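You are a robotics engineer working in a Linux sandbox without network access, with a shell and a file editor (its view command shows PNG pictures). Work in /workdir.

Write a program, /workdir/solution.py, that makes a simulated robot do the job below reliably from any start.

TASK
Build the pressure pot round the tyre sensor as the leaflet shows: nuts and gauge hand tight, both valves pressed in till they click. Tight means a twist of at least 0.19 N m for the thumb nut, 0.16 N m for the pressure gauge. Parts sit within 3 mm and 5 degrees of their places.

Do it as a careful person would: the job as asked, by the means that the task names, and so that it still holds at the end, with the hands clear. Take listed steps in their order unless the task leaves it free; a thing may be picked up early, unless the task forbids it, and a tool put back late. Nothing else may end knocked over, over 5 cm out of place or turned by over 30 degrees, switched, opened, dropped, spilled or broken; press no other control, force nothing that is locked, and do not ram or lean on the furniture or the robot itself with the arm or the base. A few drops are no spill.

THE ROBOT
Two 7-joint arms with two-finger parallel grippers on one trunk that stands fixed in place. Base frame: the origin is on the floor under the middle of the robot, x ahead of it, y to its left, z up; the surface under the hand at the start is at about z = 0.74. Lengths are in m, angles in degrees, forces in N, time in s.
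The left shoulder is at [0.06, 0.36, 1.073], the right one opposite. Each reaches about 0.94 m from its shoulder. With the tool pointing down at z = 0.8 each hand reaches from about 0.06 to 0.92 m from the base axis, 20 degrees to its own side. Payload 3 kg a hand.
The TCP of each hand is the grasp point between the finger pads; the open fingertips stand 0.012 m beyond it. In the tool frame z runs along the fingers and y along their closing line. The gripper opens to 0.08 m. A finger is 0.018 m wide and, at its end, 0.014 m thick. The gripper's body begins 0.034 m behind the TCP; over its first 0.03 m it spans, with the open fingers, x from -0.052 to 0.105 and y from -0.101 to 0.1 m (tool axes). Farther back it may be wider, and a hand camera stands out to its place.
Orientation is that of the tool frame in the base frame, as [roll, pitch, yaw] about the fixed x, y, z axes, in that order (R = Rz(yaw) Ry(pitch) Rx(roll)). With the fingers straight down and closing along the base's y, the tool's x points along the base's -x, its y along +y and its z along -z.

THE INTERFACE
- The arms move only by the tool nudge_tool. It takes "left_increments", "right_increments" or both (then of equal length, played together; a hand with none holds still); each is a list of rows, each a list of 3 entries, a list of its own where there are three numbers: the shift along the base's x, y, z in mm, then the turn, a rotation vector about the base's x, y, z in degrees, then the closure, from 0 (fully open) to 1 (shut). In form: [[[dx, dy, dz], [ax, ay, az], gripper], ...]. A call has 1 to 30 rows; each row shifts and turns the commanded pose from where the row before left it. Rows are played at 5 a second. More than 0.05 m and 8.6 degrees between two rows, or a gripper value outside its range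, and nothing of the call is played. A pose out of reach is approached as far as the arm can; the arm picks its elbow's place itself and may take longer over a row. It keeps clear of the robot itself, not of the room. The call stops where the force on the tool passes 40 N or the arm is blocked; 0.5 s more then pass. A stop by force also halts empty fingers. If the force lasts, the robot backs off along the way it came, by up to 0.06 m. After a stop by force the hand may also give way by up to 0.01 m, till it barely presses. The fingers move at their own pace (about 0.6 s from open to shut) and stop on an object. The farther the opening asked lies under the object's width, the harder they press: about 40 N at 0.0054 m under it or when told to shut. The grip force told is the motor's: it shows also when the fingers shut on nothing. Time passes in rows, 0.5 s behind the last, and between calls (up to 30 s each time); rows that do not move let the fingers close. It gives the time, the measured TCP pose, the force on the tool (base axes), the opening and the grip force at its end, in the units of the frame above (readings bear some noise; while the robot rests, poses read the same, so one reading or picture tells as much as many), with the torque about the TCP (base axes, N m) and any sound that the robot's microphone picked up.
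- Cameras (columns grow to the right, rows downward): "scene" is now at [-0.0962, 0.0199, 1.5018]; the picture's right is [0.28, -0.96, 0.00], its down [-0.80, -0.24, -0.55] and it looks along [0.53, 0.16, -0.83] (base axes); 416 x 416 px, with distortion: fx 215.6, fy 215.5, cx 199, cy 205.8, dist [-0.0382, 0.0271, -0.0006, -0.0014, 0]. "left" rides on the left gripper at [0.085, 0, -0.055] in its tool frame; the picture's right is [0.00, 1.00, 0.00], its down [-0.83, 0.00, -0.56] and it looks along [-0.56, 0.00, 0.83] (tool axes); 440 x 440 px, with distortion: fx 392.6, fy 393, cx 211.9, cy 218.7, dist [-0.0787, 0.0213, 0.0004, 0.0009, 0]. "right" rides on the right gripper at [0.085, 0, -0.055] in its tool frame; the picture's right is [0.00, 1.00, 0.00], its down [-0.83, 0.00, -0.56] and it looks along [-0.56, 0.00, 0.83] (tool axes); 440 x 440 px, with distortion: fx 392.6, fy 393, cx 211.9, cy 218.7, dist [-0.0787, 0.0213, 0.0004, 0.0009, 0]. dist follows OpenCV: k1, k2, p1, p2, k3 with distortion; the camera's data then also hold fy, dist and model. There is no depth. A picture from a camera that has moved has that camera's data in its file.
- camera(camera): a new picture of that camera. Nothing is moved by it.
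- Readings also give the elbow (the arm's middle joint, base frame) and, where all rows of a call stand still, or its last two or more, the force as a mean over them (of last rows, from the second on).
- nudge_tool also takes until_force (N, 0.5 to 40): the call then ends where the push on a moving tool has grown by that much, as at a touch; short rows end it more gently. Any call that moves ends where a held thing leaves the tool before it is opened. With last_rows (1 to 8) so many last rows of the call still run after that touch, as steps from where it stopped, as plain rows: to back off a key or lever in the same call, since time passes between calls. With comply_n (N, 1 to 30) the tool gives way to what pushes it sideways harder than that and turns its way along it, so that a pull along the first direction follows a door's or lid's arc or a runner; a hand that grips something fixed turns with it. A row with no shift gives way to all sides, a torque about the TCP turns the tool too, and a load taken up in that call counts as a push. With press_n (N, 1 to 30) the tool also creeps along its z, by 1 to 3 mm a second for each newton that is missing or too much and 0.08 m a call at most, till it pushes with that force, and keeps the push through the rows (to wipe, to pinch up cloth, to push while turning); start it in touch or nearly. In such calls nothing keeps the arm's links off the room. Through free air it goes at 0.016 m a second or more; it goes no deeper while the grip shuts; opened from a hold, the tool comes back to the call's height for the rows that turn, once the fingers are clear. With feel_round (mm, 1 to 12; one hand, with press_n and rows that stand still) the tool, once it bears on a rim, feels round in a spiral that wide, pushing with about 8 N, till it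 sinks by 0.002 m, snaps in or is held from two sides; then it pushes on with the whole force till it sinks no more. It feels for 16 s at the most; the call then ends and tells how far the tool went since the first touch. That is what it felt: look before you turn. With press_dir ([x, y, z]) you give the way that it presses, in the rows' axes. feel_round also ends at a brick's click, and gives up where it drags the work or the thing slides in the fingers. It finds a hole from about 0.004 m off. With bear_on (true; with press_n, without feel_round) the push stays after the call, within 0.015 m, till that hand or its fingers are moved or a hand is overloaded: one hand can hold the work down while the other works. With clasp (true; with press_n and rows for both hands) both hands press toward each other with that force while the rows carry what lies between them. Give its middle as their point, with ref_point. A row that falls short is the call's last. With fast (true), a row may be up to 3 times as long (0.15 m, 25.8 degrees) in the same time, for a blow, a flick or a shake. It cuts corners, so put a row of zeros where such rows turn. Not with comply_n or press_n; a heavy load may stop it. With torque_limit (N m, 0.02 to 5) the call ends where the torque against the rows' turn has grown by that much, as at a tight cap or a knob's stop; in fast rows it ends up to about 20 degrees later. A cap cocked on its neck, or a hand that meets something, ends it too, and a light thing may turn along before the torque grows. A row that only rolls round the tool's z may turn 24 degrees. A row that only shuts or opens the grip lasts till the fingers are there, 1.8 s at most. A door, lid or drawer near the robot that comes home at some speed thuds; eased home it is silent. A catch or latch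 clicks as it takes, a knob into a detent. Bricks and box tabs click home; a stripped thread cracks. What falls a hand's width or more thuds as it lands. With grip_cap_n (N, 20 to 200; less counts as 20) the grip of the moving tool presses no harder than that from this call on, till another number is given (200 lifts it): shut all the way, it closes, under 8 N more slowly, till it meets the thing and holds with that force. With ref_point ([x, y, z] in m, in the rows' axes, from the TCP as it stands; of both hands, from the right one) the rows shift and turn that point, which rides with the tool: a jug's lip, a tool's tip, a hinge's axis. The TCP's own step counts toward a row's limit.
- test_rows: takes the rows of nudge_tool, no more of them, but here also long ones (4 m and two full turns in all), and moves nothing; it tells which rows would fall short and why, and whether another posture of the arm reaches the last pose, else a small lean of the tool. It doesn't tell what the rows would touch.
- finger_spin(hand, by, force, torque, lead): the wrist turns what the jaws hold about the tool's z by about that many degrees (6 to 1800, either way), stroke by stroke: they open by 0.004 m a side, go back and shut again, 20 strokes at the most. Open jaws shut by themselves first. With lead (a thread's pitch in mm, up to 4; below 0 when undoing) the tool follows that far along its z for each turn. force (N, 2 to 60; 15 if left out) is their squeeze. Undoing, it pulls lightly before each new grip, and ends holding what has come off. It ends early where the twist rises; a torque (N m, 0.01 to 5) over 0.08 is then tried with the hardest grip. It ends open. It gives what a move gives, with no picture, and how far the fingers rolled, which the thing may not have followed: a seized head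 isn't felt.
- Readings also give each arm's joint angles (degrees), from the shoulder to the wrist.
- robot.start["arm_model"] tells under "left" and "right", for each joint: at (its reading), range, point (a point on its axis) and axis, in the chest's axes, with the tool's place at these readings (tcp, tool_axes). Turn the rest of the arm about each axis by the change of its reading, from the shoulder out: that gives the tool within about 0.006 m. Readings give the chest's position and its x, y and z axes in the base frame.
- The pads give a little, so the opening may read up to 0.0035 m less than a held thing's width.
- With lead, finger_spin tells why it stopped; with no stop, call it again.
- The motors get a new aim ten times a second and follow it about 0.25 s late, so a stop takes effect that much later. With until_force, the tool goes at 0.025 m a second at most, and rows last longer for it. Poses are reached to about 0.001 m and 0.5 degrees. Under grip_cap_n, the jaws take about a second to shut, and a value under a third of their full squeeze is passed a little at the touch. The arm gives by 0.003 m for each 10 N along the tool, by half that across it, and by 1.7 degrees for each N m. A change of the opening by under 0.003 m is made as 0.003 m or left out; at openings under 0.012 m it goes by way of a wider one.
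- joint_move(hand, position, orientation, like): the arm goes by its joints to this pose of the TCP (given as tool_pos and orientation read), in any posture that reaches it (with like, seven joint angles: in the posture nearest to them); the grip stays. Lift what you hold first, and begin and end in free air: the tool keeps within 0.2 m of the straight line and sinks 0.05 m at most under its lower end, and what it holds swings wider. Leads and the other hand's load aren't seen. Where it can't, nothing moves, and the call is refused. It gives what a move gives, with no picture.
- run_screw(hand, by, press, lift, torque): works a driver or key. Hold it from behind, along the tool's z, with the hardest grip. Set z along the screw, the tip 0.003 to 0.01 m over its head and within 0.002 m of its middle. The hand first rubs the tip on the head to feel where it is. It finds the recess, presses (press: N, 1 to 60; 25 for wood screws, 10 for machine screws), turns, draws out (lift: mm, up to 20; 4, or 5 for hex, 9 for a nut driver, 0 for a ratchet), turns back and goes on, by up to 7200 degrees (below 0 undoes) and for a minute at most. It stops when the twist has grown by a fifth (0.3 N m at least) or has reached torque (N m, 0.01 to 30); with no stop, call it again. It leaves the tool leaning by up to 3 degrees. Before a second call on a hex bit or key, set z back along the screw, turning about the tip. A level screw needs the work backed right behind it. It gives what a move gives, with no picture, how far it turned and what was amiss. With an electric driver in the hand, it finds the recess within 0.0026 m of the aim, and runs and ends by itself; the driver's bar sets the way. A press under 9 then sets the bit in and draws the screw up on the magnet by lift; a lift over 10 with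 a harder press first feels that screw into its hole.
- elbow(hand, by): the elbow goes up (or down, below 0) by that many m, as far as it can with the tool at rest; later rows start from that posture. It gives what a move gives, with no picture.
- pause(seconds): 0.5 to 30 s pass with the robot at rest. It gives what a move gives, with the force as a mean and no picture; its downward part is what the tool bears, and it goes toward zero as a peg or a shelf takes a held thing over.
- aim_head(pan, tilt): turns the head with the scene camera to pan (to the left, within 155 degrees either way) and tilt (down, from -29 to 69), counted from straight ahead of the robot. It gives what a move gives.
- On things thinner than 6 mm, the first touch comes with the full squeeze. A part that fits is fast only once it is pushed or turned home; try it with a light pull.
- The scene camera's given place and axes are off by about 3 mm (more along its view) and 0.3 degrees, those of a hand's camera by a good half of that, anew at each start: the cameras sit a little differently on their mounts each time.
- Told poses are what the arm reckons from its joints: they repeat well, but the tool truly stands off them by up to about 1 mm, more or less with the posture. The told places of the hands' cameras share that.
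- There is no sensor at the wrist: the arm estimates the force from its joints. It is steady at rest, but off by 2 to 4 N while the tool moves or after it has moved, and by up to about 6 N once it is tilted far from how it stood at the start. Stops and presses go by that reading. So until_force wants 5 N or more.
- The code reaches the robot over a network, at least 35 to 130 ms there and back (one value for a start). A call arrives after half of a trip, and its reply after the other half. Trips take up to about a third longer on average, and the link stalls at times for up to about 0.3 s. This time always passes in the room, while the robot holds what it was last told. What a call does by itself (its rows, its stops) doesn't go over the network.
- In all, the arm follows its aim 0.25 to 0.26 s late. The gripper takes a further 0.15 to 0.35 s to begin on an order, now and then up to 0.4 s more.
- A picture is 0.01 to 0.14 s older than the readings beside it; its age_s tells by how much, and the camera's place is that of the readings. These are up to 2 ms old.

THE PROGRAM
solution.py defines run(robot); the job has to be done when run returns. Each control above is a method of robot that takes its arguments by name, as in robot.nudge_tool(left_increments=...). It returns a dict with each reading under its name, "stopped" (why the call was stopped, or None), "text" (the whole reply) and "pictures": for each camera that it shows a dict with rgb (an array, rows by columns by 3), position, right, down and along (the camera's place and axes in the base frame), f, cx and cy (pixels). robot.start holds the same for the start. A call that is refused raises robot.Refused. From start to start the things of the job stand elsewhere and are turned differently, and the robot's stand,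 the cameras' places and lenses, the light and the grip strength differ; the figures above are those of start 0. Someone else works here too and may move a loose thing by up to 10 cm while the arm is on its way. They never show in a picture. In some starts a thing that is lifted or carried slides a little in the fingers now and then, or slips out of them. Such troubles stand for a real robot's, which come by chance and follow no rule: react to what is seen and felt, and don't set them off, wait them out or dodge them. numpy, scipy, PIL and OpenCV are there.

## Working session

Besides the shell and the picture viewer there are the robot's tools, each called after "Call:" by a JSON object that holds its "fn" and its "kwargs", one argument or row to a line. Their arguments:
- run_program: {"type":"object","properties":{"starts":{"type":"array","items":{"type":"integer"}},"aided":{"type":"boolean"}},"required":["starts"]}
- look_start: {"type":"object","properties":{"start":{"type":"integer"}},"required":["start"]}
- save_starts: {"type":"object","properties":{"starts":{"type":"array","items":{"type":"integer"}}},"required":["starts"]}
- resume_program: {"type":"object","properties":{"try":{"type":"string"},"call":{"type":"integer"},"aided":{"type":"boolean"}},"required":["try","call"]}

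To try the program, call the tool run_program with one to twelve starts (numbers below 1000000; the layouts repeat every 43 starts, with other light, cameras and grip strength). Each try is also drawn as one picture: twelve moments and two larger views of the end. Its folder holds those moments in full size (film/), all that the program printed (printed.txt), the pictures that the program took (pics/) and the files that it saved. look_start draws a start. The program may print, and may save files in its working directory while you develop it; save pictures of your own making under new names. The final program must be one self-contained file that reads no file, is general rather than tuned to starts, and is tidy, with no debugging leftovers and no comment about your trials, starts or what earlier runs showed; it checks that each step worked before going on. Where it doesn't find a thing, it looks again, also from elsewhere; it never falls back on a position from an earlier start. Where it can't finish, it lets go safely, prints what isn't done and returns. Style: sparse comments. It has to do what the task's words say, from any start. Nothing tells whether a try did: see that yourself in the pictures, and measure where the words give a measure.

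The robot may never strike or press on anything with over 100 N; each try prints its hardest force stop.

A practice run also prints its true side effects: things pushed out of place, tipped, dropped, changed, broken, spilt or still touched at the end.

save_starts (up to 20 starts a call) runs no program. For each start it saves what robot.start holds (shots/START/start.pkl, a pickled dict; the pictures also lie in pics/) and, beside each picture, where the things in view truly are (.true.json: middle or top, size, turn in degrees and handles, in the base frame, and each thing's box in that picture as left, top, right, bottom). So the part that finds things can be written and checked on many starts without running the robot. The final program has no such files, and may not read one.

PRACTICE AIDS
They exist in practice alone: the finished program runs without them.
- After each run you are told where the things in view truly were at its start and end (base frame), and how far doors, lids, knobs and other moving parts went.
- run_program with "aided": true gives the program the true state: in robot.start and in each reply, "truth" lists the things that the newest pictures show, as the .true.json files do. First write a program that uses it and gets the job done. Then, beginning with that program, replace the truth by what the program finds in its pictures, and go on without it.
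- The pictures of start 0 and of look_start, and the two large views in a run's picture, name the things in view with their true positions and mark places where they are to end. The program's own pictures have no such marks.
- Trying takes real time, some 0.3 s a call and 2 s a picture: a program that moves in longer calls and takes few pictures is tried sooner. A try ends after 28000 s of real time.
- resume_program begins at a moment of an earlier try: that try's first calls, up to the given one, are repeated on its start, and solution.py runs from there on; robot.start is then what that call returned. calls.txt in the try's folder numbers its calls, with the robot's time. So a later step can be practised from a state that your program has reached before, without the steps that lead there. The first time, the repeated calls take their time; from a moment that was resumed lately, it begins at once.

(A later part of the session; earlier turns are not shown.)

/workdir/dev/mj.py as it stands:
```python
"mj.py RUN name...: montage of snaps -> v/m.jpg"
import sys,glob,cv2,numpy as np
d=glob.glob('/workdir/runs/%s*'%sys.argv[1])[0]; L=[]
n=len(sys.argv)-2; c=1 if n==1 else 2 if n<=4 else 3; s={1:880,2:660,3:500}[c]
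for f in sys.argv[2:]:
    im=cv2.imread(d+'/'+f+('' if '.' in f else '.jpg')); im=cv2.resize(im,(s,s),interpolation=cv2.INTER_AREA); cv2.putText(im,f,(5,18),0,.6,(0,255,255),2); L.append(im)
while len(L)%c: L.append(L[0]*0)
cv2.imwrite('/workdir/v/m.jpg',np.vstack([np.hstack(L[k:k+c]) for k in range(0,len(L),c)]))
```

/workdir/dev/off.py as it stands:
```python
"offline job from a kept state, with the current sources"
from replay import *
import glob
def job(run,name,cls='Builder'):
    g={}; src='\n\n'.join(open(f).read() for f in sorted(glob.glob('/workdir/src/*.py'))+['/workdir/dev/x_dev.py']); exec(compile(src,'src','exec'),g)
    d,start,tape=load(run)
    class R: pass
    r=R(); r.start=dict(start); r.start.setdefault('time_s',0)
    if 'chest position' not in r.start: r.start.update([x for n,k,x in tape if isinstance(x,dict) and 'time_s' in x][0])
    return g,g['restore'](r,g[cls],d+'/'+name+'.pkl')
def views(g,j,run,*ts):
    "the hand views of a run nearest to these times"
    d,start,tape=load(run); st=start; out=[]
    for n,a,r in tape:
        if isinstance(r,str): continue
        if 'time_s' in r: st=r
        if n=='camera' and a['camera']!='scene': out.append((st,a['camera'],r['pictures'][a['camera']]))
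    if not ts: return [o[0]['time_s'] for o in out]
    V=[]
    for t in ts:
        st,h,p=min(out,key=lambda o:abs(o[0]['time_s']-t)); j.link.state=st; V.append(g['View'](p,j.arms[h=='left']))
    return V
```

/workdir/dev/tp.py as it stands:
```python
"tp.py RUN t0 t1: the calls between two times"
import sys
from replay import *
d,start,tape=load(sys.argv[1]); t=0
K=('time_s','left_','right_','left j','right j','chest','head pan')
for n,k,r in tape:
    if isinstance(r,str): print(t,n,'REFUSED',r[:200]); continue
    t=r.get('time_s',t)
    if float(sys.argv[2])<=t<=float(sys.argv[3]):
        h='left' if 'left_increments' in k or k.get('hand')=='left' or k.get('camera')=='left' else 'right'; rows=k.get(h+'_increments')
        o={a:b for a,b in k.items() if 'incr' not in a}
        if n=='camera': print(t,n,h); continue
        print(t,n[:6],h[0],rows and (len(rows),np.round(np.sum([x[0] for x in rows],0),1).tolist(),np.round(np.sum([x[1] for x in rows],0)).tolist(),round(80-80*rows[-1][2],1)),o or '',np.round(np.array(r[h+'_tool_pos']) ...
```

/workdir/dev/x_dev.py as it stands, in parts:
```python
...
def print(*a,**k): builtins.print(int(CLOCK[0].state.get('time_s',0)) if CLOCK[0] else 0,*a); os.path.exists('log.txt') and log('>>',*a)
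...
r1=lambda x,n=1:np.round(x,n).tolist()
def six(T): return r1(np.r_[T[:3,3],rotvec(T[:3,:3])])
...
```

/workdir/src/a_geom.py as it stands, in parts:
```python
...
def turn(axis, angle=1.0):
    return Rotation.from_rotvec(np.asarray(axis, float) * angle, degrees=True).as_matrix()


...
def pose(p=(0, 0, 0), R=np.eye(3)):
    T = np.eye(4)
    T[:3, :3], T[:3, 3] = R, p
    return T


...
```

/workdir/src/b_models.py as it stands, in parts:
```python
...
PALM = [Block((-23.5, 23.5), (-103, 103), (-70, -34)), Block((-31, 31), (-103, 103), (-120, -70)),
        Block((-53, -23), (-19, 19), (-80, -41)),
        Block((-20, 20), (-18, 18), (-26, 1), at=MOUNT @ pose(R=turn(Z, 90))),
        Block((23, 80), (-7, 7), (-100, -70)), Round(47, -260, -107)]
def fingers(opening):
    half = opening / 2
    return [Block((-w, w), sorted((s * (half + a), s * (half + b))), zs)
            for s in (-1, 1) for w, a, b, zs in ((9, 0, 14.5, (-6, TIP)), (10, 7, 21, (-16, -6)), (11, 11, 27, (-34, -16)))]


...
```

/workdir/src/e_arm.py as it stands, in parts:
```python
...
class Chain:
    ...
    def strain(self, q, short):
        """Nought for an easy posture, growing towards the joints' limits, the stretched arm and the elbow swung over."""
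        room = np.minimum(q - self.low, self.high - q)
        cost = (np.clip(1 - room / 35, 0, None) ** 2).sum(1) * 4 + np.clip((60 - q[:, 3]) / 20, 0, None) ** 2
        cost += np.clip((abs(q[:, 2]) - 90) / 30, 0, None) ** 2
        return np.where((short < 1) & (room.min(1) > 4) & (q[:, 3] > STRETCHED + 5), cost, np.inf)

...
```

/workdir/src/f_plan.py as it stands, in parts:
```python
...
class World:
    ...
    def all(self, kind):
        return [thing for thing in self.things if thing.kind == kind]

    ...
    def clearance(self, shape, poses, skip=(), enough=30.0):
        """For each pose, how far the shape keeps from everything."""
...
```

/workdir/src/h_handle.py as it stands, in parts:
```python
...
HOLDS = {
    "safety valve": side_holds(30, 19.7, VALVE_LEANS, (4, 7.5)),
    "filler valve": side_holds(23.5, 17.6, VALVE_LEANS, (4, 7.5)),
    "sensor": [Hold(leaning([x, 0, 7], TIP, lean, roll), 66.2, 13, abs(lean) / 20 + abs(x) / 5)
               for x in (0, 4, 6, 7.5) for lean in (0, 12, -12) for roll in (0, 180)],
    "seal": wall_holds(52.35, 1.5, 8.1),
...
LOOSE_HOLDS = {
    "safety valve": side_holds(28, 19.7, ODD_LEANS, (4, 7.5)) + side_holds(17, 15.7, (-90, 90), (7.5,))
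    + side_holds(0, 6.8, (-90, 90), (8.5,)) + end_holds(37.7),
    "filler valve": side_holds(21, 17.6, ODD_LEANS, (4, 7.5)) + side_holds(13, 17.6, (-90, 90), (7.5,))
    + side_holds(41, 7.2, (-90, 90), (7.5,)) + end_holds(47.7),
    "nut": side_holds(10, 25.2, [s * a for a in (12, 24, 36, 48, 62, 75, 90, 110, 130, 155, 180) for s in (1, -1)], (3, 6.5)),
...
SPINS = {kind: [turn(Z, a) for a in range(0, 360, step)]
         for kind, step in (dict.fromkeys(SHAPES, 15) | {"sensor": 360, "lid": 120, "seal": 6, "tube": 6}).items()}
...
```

```bash
cd /workdir/runs; grep -v "versus\| base \|jump" 038_start31/log.txt | cut -c1-190 | head -60; for s in 3 4 7 10 13 25 30; do echo == $s; grep -E "restage|fetched|depth|push|inspect|short" 038_start$s/log.txt | cut -c1-110; done
```

```text
  23 leaflet 1.0 [720.7, 77.7, 740.0, -0.0, 0.0, 1.3] [714.7, 80.7, 0.0, 0.0, 0.0, -2.5]
  46 STEP 0 safety valve
  57 measure safety valve 0.86 0.6 [544.3, -256.6, 757.0, 22.1, -79.9, -1.5]
  57 restage inf 10.6 [544.3, -256.6, 757.0, 111.5, 14.2, -126.4]
  93 confirm 0.7 2.1 0.56
 110 grip 0.47 [-0.7, -0.0, -0.2, 0.0, -0.4, 0.0] 5.6
 128 measure safety valve 0.84 0.65 [372.8, 275.1, 757.4, -45.7, 72.7, -4.0]
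 138 confirm 0.92 1.5 0.71
 147 fetched left 5.3 open 18.4 [7.0, 0.0, 32.7, -0.0, -111.0, -0.0]
 157 grip 0.78 [-0.0, 0.1, -0.0, 0.2, -0.7, 0.5] 18.4
 159 grip 0.79 [0.0, 0.0, -0.0, 0.1, -0.0, 0.2] 18.4
 161 lower True [0.3, 0.1, 7.2] [-0.6, 1.5, -4.5]
 170 feel the left tool went since the first touch: [-0.0021, -0.0011, -0.002] | stopped in row 1 (left hand): it sank and bears again, or is held from two sides; the commanded pose is now t
 170 grip 0.73 [1.7, -0.0, -0.0, 0.0, 22.6, 0.0] 18.4
 170 depth 11.2
 177 feel the left tool went since the first touch: [0.0001, -0.0011, -0.0005] | stopped in row 1 (left hand): it sank and bears again, or is held from two sides; the commanded pose is now t
 177 grip 0.75 [0.4, -0.1, -0.1, -0.0, -0.1, -0.1] 18.4
 177 depth 11.0
 177 >> safety valve: the safety valve does not go into its socket
 177 TROUBLE put_valve < see_through
 191 grip 0.68 [-0.5, 0.0, 0.3, -0.0, -0.2, -0.0] 18.4
 192 grip 0.66 [0.0, -0.1, -0.0, 0.0, -0.1, 0.0] 18.4
 197 lower False [0.7, -0.6, 3.5] [2.1, 4.3, 1.6]
 206 feel the left tool went since the first touch: [0.001, 0.0052, -0.0096] | stopped in row 1 (left hand): it sank and bears again, or is held from two sides; the commanded pose is now the
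 206 grip 0.41 [-5.8, 0.1, 5.7, 0.0, 0.1, 0.1] 18.4
 206 depth -14.3
 218 lean 0.18 [-1.4, -1.4, 0.0] [0.0, 0.0, 5.5, -0.5, -3.1, -0.0]
 218 >> safety valve: the safety valve does not stand in its socket
 218 TROUBLE press_home < see_through
 229 measure safety valve 0.81 0.66 [382.4, 167.9, 756.3, -84.5, 5.0, -0.7]
 242 confirm 0.95 4.7 0.74
 250 fetched left 7.6 open 18.4 [7.0, 0.0, 32.7, -0.0, -111.0, -0.0]
 259 grip 0.81 [-1.7, 0.3, -1.5, 0.2, 1.5, 0.5] 18.4
 260 grip 0.79 [-0.0, -0.0, 0.0, 0.2, -0.1, 0.5] 18.4
 262 lower True [-0.3, -0.4, 11.7] [-0.6, 3.6, -0.3]
 266 feel the left tool went since the first touch: [-0.0008, 0.001, -0.0067] | stopped in row 1 (left hand): it sank and bears again, or is held from two sides; the commanded pose is now th
 266 grip 0.74 [0.2, -0.1, -0.1, 0.1, -0.7, 0.3] 18.4
 266 depth 5.0
 279 lean 0.73 [-1.0, 0.3, 0.0] [0.1, -0.1, 4.6, -1.7, -0.6, -0.0]
 286 touch [-0.3, 0.6, 6.5] [0.5, -0.3, -0.1]
 293 heard snap
 293 push 3 11.6 6 [0.2, -0.0, 1.5] [1.7, -2.9, 15.9]
 296 STEP 1 filler valve
 303 measure filler valve 0.89 0.61 [575.2, 7.4, 758.6, -90.5, 2.1, 2.9]
 303 restage inf inf [575.2, 7.4, 758.6, -70.1, 69.4, 69.4]
 303 >> filler valve: there is no way to grip the filler valve
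 303 TROUBLE fetch < bring < put_valve < see_through
 345 >> filler valve: the right hand cannot be lifted from there
 345 TROUBLE swing_over < travel < look < two_views < check_base
 347 >> filler valve: the right hand cannot be lifted from there
 347 TROUBLE swing_over < travel < look < two_views < check_base
 369 short [4.9, -2.1, -1.2, 0.4, 0.2, -0.2] None
 379 measure filler valve 0.87 0.63 [575.1, 7.6, 758.9, -90.2, 7.6, 8.3]
 379 restage inf inf [575.1, 7.6, 758.9, -69.9, 69.3, 69.5]
 379 >> filler valve: there is no way to grip the filler valve
 379 TROUBLE fetch < bring < put_valve < see_through
 421 >> filler valve: the right hand cannot be lifted from there
 421 TROUBLE swing_over < travel < look < two_views < check_base
 423 >> filler valve: the right hand cannot be lifted from there
 423 TROUBLE swing_over < travel < look < two_views < check_base
== 3
  61 restage inf 10.0 [580.0, -276.3, 745.6, 83.2, 51.3, -91.9]
 135 short [-3.6, 1.4, 1.3, -0.7, -0.5, -0.1] None
 151 restage inf 12.6 [534.0, -161.1, 769.7, 49.3, 99.7, -35.5]
 214 restage inf 14.7 [468.9, -28.4, 755.6, -22.5, 84.0, 24.1]
 274 restage inf 9.2 [476.4, -54.3, 756.1, 42.8, 74.7, -48.5]
 359 fetched left 2.4 open 18.2 [0.0, 0.0, 34.0, 0.0, 180.0, 0.0]
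 387 depth 3.8
 391 short [0.6, -1.8, 3.7, -0.0, -0.0, 0.2] None
 406 push 4 19.1 6 [0.1, 0.3, 1.1] [-0.4, 1.2, -0.7]
 416 restage inf 12.1 [451.2, -185.3, 757.6, -60.2, 74.4, 60.4]
 472 restage 11.2 12.1 [463.0, -11.4, 759.2, 24.0, 87.9, -23.9]
 514 fetched left 11.2 open 16.8 [7.0, 0.0, 26.2, -0.0, -111.0, -0.0]
 533 depth 5.0
 560 push 3 16.5 6 [-0.0, -0.7, 1.1] [0.3, 0.4, 15.3]
 585 fetched left 4.7 open 66.0 [7.5, 0.0, 19.0, 180.0, -0.0, 0.0]
 618 inspect 0.67 [-0.6, -0.8, 0.4, -0.9, 1.2, -0.0] TRUE d=[18.8, -1.9, -2.4] tilt 0/1 yaw 85.0 z 0.79
== 4
  79 fetched right 3.4 open 18.6 [7.0, 0.0, 32.7, -0.0, -111.0, -0.0]
 114 depth 4.3
 130 short [-0.5, -0.4, 3.6, -0.7, -0.5, 0.1] None
 145 push 3 18.1 6 [-0.1, -0.2, 1.5] [-1.3, 0.6, 12.0]
 153 restage inf 9.2 [670.1, -284.2, 758.4, -81.5, 61.2, 80.7]
 213 restage inf 8.8 [517.3, -182.8, 759.1, -0.0, 91.1, 0.0]
 270 restage inf 8.9 [517.3, -234.1, 758.7, 0.4, 90.0, -0.4]
 341 fetched right 7.5 open 16.6 [7.0, 0.0, 26.2, -0.0, -111.0, -0.0]
 364 depth 6.6
 389 push 3 18.4 6 [0.1, -0.6, 1.7] [1.4, -0.3, 14.7]
 419 short [3.4, 0.6, -0.8, 0.2, 0.1, -0.1] None
 431 fetched left 7.2 open 66.1 [6.0, 0.0, 19.0, 0.0, 180.0, 0.0]
 454 inspect 0.72 [-0.2, 0.7, 0.2, -0.3, -0.3, -0.7] TRUE d=[-18.7, 3.9, -1.3] tilt 0/0 yaw -104.0 z 0.79
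== 7
  81 fetched right 3.4 open 18.4 [7.0, 0.0, 32.7, -0.0, -111.0, -0.0]
 113 depth 0.6
 117 short [-2.5, -4.2, 3.0, 0.5, -0.2, 0.3] None
 145 push 3 14.6 6 [0.2, 0.0, 1.6] [0.0, 0.0, 13.1]
 178 fetched left 5.1 open 16.6 [7.3, 0.0, 25.3, -0.0, -104.0, -0.0]
 199 depth 5.7
 222 push 3 19.1 6 [0.7, -0.1, 1.3] [0.9, -1.3, 15.3]
 244 fetched left 5.1 open 65.9 [6.0, 0.0, 19.0, 0.0, 180.0, 0.0]
 264 inspect 0.75 [0.4, -0.0, 0.7, -0.0, 0.3, 0.0] TRUE d=[-17.8, -0.2, -0.8] tilt 0/0 yaw -89.0 z 0.79
== 10
  64 restage 10.1 7.8 [461.6, -335.4, 764.5, -151.9, 7.2, 91.0]
 158 fetched right 3.9 open 18.3 [7.0, 0.0, 32.7, -0.0, -111.0, -0.0]
 192 depth 5.1
 221 push 3 18.1 6 [0.7, 0.2, 1.6] [1.9, -2.9, 16.8]
 245 restage inf 7.6 [513.3, -318.2, 758.9, 49.0, 80.6, -48.5]
 317 fetched right 5.7 open 16.8 [7.3, 0.0, 25.3, -0.0, -104.0, -0.0]
 339 depth 4.5
 363 push 2 16.5 6 [0.4, -0.4, 1.2] [1.0, -0.2, 12.9]
 374 restage inf 6.5 [713.2, 64.2, 751.1, -0.6, -0.6, 156.7]
 451 fetched right 4.8 open 66.0 [7.5, 0.0, 19.0, 180.0, -0.0, 0.0]
 475 inspect 0.7 [0.2, 0.5, -0.1, 0.3, 0.2, 0.4] TRUE d=[-18.2, 1.7, -1.5] tilt 0/0 yaw -95.0 z 0.79
== 13
  65 restage inf 7.7 [490.3, -312.3, 757.0, 9.4, 85.2, -10.2]
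 141 fetched right 4.5 open 18.3 [7.3, 0.0, 31.8, -0.0, -104.0, -0.0]
 177 depth 4.6
 180 short [-3.1, -4.7, 0.7, -0.3, -0.2, 0.6] None
 207 push 3 12.2 6 [0.1, -0.1, 1.3] [-1.2, -1.4, 15.3]
 229 restage inf 7.5 [643.9, -0.5, 757.8, 15.2, 89.0, -15.2]
 302 fetched right 5.4 open 16.8 [7.3, 0.0, 25.3, -0.0, -104.0, -0.0]
 324 depth 5.0
 348 push 3 19.7 6 [0.7, -0.5, 1.8] [5.7, -1.5, 14.5]
 378 fetched left 4.6 open 66.1 [7.5, 0.0, 19.0, 180.0, -0.0, 0.0]
 417 inspect 0.8 [-0.6, 0.6, 0.5, 0.2, 0.0, 0.2] TRUE d=[-17.5, 1.8, -1.0] tilt 0/0 yaw -95.0 z 0.79
== 25
  78 fetched right 6.0 open 18.6 [7.3, 0.0, 31.8, -0.0, -104.0, -0.0]
 117 depth 4.8
 120 short [-4.3, 2.3, -3.3, 0.8, -0.4, -0.3] None
 150 push 3 16.4 6 [0.1, -0.3, 1.8] [-1.2, -3.1, 16.3]
 174 restage inf 7.1 [549.3, -241.1, 758.3, 114.1, 25.4, -112.7]
 228 short [-0.0, 3.3, -1.6, -0.1, -0.4, 0.4] None
 257 fetched right 7.0 open 16.6 [7.3, 0.0, 25.3, -0.0, -104.0, -0.0]
 281 depth 5.2
 304 push 2 17.2 6 [-0.1, -0.0, 1.9] [1.0, 1.5, 12.1]
 323 restage inf 5.7 [677.7, 42.5, 750.4, -0.2, -0.4, -92.2]
 419 fetched right 5.4 open 66.2 [6.0, 0.0, 19.0, 0.0, 180.0, 0.0]
 441 inspect 0.71 [-0.7, 0.7, 0.4, -0.6, 0.3, -0.2] TRUE d=[-3.0, -17.9, -1.0] tilt 0/0 yaw -11.0 z 0.79
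== 30
  75 fetched right 5.5 open 18.5 [7.0, 0.0, 32.7, -0.0, -111.0, -0.0]
 105 depth 0.3
 107 short [-3.8, 0.4, -1.1, -0.1, -0.1, -0.0] None
 132 push 3 16.9 6 [0.2, -0.9, 1.6] [0.2, -3.3, 13.8]
 163 fetched left 4.9 open 16.7 [7.3, 0.0, 25.3, -0.0, -104.0, -0.0]
 183 depth 5.7
 206 push 2 18.2 6 [-0.1, 0.2, 1.7] [2.7, -2.9, 3.8]
 231 fetched left 6.7 open 66.1 [7.5, 0.0, 19.0, 180.0, -0.0, 0.0]
 255 inspect 0.65 [-0.5, 0.3, 0.2, -0.1, -0.2, 0.2] TRUE d=[-3.8, -19.3, -0.7] tilt 0/0 yaw -12.0 z 0.79
```

```bash
cd /workdir/dev; cat > /tmp/t5.py <<'EOF'
import sys; sys.path.insert(0,'/workdir/dev')
from off import *
g,j=job('038_start31','k01_step'); globals().update(g)
for t in j.world.things: print(t.kind,six(t.T))
print(six(j.world.leaflet))
v=j.world.all('filler valve')[0]; v.T=pose([575.2, 7.4, 758.6],turn(np.array([-70.1, 69.4, 69.4])))
for h in HOLDS[v.kind]+LOOSE_HOLDS[v.kind]:
    P=np.array([v.T@pose(R=R)@h.tool for R in SPINS[v.kind]]); P=P[(P[:,2,2]<.05)&(abs(P[:,2,1])<.1)]
    if len(P) and h.gape-h.width>7: print(six(h.tool),h.width,r1(P[:,2,2],2),'fing',r1(j.world.clearance(fingers(h.gape),P,[v])),'palm',r1(j.world.clearance(PALM,P,[v])),[r1(j.strain(a,P)) for a in j.arms])
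EOF
OFFLINE=1 python3 /tmp/t5.py | cut -c1-200; python3 tp.py 038_start31 296 348 | cut -c1-250
```

```text
0 REPLAY OFF right [462.0, -201.5, -253.8, -0.0, -0.0, 90.0]
0 REPLAY OFF left [-209.2, -172.0, 28.7, -0.0, 0.1, -0.0]
0 base [419.8, 60.3, 750.8, -0.2, -0.3, -93.2]
0 seal [447.9, 418.3, 758.7, 0.0, 0.0, 0.0]
0 seal [599.5, 418.6, 758.7, 0.0, 0.0, 0.0]
0 tube [619.9, 196.6, 751.0, 0.0, 0.0, 0.0]
0 lid [594.5, -99.4, 758.8, 0.0, 0.0, 0.0]
0 gauge [609.9, -239.4, 754.0, 0.0, 0.0, 0.0]
0 sensor [491.8, 267.7, 750.9, -0.0, -0.0, -162.0]
0 filler valve [575.7, 7.6, 756.6, -75.3, -2.3, 0.0]
0 washer [479.6, -60.0, 759.0, 0.0, 0.0, 0.0]
0 washer [479.7, -114.8, 759.0, 0.0, 0.0, 0.0]
0 washer [479.8, -169.6, 759.0, 0.0, 0.0, 0.0]
0 nut [469.3, -299.0, 755.6, -15.6, 35.2, 0.0]
0 nut [379.4, -181.4, 757.4, 40.5, -29.5, 0.0]
0 nut [341.6, -261.8, 750.7, -4.2, -73.8, 0.0]
0 safety valve [369.3, 141.4, 768.6, -0.3, 0.1, 56.8]
0 [714.7, 80.7, 740.0, 0.0, 0.0, -2.5]
0 [0.0, 0.0, 27.5, 0.0, 180.0, 0.0] 17.6 [0.01, 0.01] fing [-4.0, -4.0] palm [-35.4, -98.4] [[inf, inf], [inf, inf]]
0 [0.0, 0.0, 31.0, 0.0, 180.0, 0.0] 17.6 [0.01, 0.01] fing [-4.0, -4.0] palm [-35.5, -98.5] [[inf, inf], [inf, inf]]
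0 [1.4, 0.0, 27.3, -0.0, -160.0, -0.0] 17.6 [-0.33] fing [-3.8] palm [-68.3] [[inf], [0.0]]
0 [2.6, 0.0, 30.5, -0.0, -160.0, -0.0] 17.6 [-0.33] fing [-2.6] palm [-67.1] [[inf], [0.0]]
0 [-1.4, 0.0, 27.3, 0.0, 160.0, 0.0] 17.6 [-0.33] fing [-3.8] palm [-16.6] [[inf], [0.0]]
0 [-2.6, 0.0, 30.5, 0.0, 160.0, 0.0] 17.6 [-0.33] fing [-2.6] palm [-15.5] [[inf], [0.0]]
0 [3.1, 0.0, 26.1, -0.0, -130.0, -0.0] 17.6 [-0.76] fing [-4.6] palm [-12.0] [[inf], [0.0]]
0 [5.7, 0.0, 28.3, -0.0, -130.0, -0.0] 17.6 [-0.76] fing [-1.9] palm [-9.4] [[inf], [0.0]]
0 [3.4, 0.0, 25.7, -0.0, -123.0, -0.0] 17.6 [-0.83] fing [-4.3] palm [-4.7] [[inf], [0.0]]
0 [6.3, 0.0, 27.6, -0.0, -123.0, -0.0] 17.6 [-0.83] fing [-1.4] palm [-4.2] [[inf], [0.0]]
0 [3.6, 0.0, 25.3, -0.0, -117.0, -0.0] 17.6 [-0.89] fing [-3.9] palm [-5.8] [[inf], [0.0]]
0 [6.7, 0.0, 26.9, -0.0, -117.0, -0.0] 17.6 [-0.89] fing [-0.8] palm [-6.9] [[inf], [0.0]]
0 [3.7, 0.0, 24.9, -0.0, -111.0, -0.0] 17.6 [-0.93] fing [-3.4] palm [-5.8] [[inf], [0.0]]
0 [7.0, 0.0, 26.2, -0.0, -111.0, -0.0] 17.6 [-0.93] fing [-0.1] palm [-6.1] [[inf], [0.0]]
0 [3.9, 0.0, 24.5, -0.0, -104.0, -0.0] 17.6 [-0.97] fing [-2.6] palm [-4.6] [[inf], [0.0]]
0 [7.3, 0.0, 25.3, -0.0, -104.0, -0.0] 17.6 [-0.97] fing [0.7] palm [-4.7] [[inf], [0.0]]
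0 [4.0, 0.0, 23.5, -0.0, -90.0, -0.0] 17.6 [-1.0] fing [-0.7] palm [12.6] [[inf], [0.0]]
0 [7.5, 0.0, 23.5, -0.0, -90.0, -0.0] 17.6 [-1.0] fing [2.8] palm [14.4] [[inf], [0.0]]
0 [-3.1, 0.0, 26.1, 0.0, 130.0, 0.0] 17.6 [-0.76] fing [-4.6] palm [-5.8] [[0.0], [0.0]]
0 [-5.7, 0.0, 28.3, 0.0, 130.0, 0.0] 17.6 [-0.76] fing [-1.9] palm [-5.8] [[0.0], [0.0]]
0 [-3.6, 0.0, 22.7, 0.0, 115.0, 0.0] 17.6 [-0.9] fing [-3.7] palm [-5.8] [[0.0], [0.0]]
0 [-6.8, 0.0, 24.2, 0.0, 115.0, 0.0] 17.6 [-0.9] fing [-0.6] palm [-5.8] [[0.0], [0.0]]
0 [-4.0, 0.0, 21.0, 0.0, 90.0, 0.0] 17.6 [-1.0] fing [-0.7] palm [20.6] [[0.0], [inf]]
0 [-7.5, 0.0, 21.0, 0.0, 90.0, 0.0] 17.6 [-1.0] fing [2.8] palm [23.4] [[0.0], [inf]]
0 [3.8, 0.0, 19.6, 0.0, -70.0, 0.0] 17.6 [-0.94] fing [-3.2] palm [16.7] [[1.5], [0.0]]
0 [7.0, 0.0, 18.4, 0.0, -70.0, 0.0] 17.6 [-0.94] fing [0.1] palm [20.0] [[1.5], [0.0]]
0 [-3.8, 0.0, 19.6, 0.0, 70.0, 0.0] 17.6 [-0.94] fing [-3.2] palm [-9.5] [[0.0], [inf]]
0 [-7.0, 0.0, 18.4, 0.0, 70.0, 0.0] 17.6 [-0.94] fing [0.1] palm [-9.0] [[0.0], [inf]]
0 [2.8, 0.0, 18.2, 0.0, -45.0, 0.0] 17.6 [-0.71] fing [-4.6] palm [-8.9] [[0.0], [0.0]]
0 [5.3, 0.0, 15.7, 0.0, -45.0, 0.0] 17.6 [-0.71] fing [-2.1] palm [-7.4] [[0.0], [0.0]]
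0 [-2.8, 0.0, 18.2, 0.0, 45.0, 0.0] 17.6 [-0.71] fing [-4.6] palm [-19.2] [[0.0], [inf]]
0 [-5.3, 0.0, 15.7, 0.0, 45.0, 0.0] 17.6 [-0.71] fing [-2.1] palm [-16.7] [[0.0], [inf]]
0 [1.7, 0.0, 17.4, 0.0, -25.0, 0.0] 17.6 [-0.43] fing [-4.2] palm [-10.0] [[0.0], [0.3]]
0 [3.2, 0.0, 14.2, 0.0, -25.0, 0.0] 17.6 [-0.43] fing [-2.7] palm [-8.5] [[0.0], [0.4]]
0 [-1.7, 0.0, 17.4, 0.0, 25.0, 0.0] 17.6 [-0.43] fing [-4.2] palm [-56.8] [[0.0], [inf]]
0 [-3.2, 0.0, 14.2, 0.0, 25.0, 0.0] 17.6 [-0.43] fing [-2.7] palm [-55.3] [[0.0], [inf]]
0 [0.0, 0.0, 17.0, 0.0, -0.0, 0.0] 17.6 [-0.01, -0.01] fing [-3.4, -3.4] palm [-97.1, -34.2] [[inf, inf], [inf, inf]]
0 [0.0, 0.0, 13.5, 0.0, -0.0, 0.0] 17.6 [-0.01, -0.01] fing [-3.4, -3.4] palm [-97.1, -34.1] [[inf, inf], [inf, inf]]
0 [-7.5, 0.0, 13.0, 0.0, 90.0, 0.0] 17.6 [-1.0] fing [2.9] palm [23.6] [[0.0], [inf]]
0 [7.5, 0.0, 13.0, -0.0, -90.0, -0.0] 17.6 [-1.0] fing [2.9] palm [22.5] [[inf], [0.0]]
0 [-7.5, 0.0, 41.0, 0.0, 90.0, 0.0] 7.2 [-1.0] fing [2.6] palm [6.1] [[0.0], [inf]]
0 [7.5, 0.0, 41.0, -0.0, -90.0, -0.0] 7.2 [-1.0] fing [2.6] palm [2.2] [[inf], [0.0]]
0 [-8.0, 0.0, 23.8, 69.3, 69.3, 69.3] 47.7 [-1.0, -0.97, -0.87, -0.71, -0.5, -0.26, -0.0, 0.0, -0.26, -0.5, -0.71, -0.87, -0.97] fing [3.0, 0.8, -1.0, -2.2, -2.8, -2.8, -4.1, -4.2, -2.8, -2.8, -2.2, -
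0 [-10.5, 0.0, 23.8, 69.3, 69.3, 69.3] 47.7 [-1.0, -0.97, -0.87, -0.71, -0.5, -0.26, -0.0, 0.0, -0.26, -0.5, -0.71, -0.87, -0.97] fing [5.5, 3.2, 1.2, -0.5, -1.6, -2.1, -4.1, -4.2, -2.1, -1.6, -0.5, 1
0 [-8.0, 0.0, 23.8, -69.3, 69.3, -69.3] 47.7 [-1.0, -0.97, -0.87, -0.71, -0.5, -0.26, -0.0, 0.0, -0.26, -0.5, -0.71, -0.87, -0.97] fing [3.0, 0.8, -1.0, -2.2, -2.8, -2.8, -4.1, -4.2, -2.8, -2.8, -2.2,
0 [-10.5, 0.0, 23.8, -69.3, 69.3, -69.3] 47.7 [-1.0, -0.97, -0.87, -0.71, -0.5, -0.26, -0.0, 0.0, -0.26, -0.5, -0.71, -0.87, -0.97] fing [5.5, 3.2, 1.2, -0.5, -1.6, -2.1, -4.1, -4.2, -2.1, -1.6, -0.5,
296.1 nudge_ r (1, [0.0, 0.0, 0.0], [0.0, 0.0, 0.0], 80.0)  [368.6, 141.4, 848.0] F [0.3, -1.3, -2.1] Tz 0.12 w 79.7 0.1 
300.5 nudge_ r (11, [193.2, -89.4, -14.4], [-22.0, -6.0, 29.0], 80.0)  [562.4, 52.4, 833.3] F [-0.3, -0.8, 0.5] Tz 0.18 w 79.7 0.1 
300.5 camera right
303.8 nudge_ r (12, [21.0, -16.9, 3.7], [11.0, 32.0, 87.0], 80.0)  [583.2, 35.7, 837.5] F [-1.1, 0.0, -1.2] Tz -0.06 w 79.7 0.0 
303.8 camera right
335.8 nudge_ r (7, [0.0, 0.0, 49.5], [0.0, -0.0, 0.0], 80.0)  [583.3, 35.5, 887.3] F [0.3, -0.2, -1.0] Tz -0.18 w 79.7 0.1 
342.9 nudge_ r (30, [-133.8, -6.5, 34.1], [37.0, 22.0, -236.0], 80.0)  [448.4, 29.3, 919.6] F [0.6, -1.2, -0.1] Tz 0.17 w 79.7 0.0 
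345.7 nudge_ r (11, [-49.1, -2.4, 12.5], [29.0, 31.0, -78.0], 80.0)  [398.9, 27.2, 932.1] F [1.7, -1.5, -0.8] Tz 0.1 w 79.7 0.0 
345.7 camera right
347.1 nudge_ r (1, [1.5, -0.4, 1.6], [-0.0, -0.0, 0.0], 80.0)  [400.9, 26.3, 933.6] F [1.0, -1.1, -0.9] Tz 0.05 w 79.7 0.1 
347.1 camera right
```

```bash
cd /workdir/dev; sed -i "s|glob.glob('/workdir/runs/%s\*'%sys.argv\[1\])\[0\]|sorted(glob.glob('/workdir/runs/%s*'%sys.argv[1]))[0]|" mj.py; ls ../runs/038_start31/*.jpg; python3 mj.py 038_start31 00_159 00_170 00_192 00_206; grep -hE "STEP|lower|depth" ../runs/03[2-8]*/{log,printed}.txt 2>/dev/null | awk '/STEP/{k=$4} /lower/&&k~/safety|filler/{l=$3" "$6} /depth/{printf "%s:%s>%s  ", substr(k,1,1),l,$3}'
```

```text
../runs/038_start31/00_157.jpg
../runs/038_start31/00_159.jpg
../runs/038_start31/00_170.jpg
../runs/038_start31/00_177.jpg
../runs/038_start31/00_191.jpg
../runs/038_start31/00_192.jpg
../runs/038_start31/00_206.jpg
../runs/038_start31/00_259.jpg
../runs/038_start31/00_260.jpg
../runs/038_start31/00_266.jpg
../runs/038_start31/00_lean.jpg
s:True 9.2]>4.2  f:True 7.6]>6.2  s:True 7.6]>1.7  f:True 10.2]>6.3  s:True 8.4]>9.3  s:True 8.4]>9.5  s:False 3.8]>-7.0  s:False 10.2]>8.8  s:False 10.2]>2.6  s:True 8.7]>3.8  f:True 11.0]>6.1  s:True 8.8]>5.1  f:True 8.9]>4.5  s:True 6.7]>4.6  f:True 11.7]>5.0  s:True 6.6]>4.8  f:True 9.1]>5.2  s:True 8.8]>3.8  f:True 10.5]>5.0  s:True 9.4]>0.3  f:True 12.1]>5.7  s:True 7.2]>11.2  s:True 7.2]>11.0  s:False 3.5]>-14.3  s:True 11.7]>5.0  s:True 8.3]>4.3  f:True 10.6]>6.6  s:True 7.8]>0.6  f:True 11.2]>5.7  s:True 8.6]>3.4  f:True 9.7]>5.8  s:True 8.6]>5.6  f:True 11.6]>5.1  s:True 8.5]>5.7  f:True 9.8]>5.8  s:True 8.6]>1.7  f:True 10.6]>6.8  s:True 8.9]>4.1  f:True 10.1]>5.7  s:True 10.4]>4.6  f:True 10.3]>6.5  s:True 8.4]>3.8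  f:True 10.0]>6.1  s:True 8.0]>6.3  f:True 10.1]>5.5  s:True 8.7]>4.3  f:True 7.9]>6.4  s:True 8.1]>0.1  f:True 10.0]>6.1  
```

```bash
cd /workdir; wc -l src/*.py; ls runs | tail -12
```

```text
   235 src/a_geom.py
    67 src/b_models.py
   157 src/c_vision.py
   296 src/d_detect.py
   225 src/e_arm.py
   227 src/f_plan.py
   117 src/g_find.py
   286 src/h_handle.py
   396 src/i_job.py
    14 src/j_run.py
  2020 total
037_start24
037_start3
037_start31
037_start6
038_start10
038_start13
038_start25
038_start3
038_start30
038_start31
038_start4
038_start7
```

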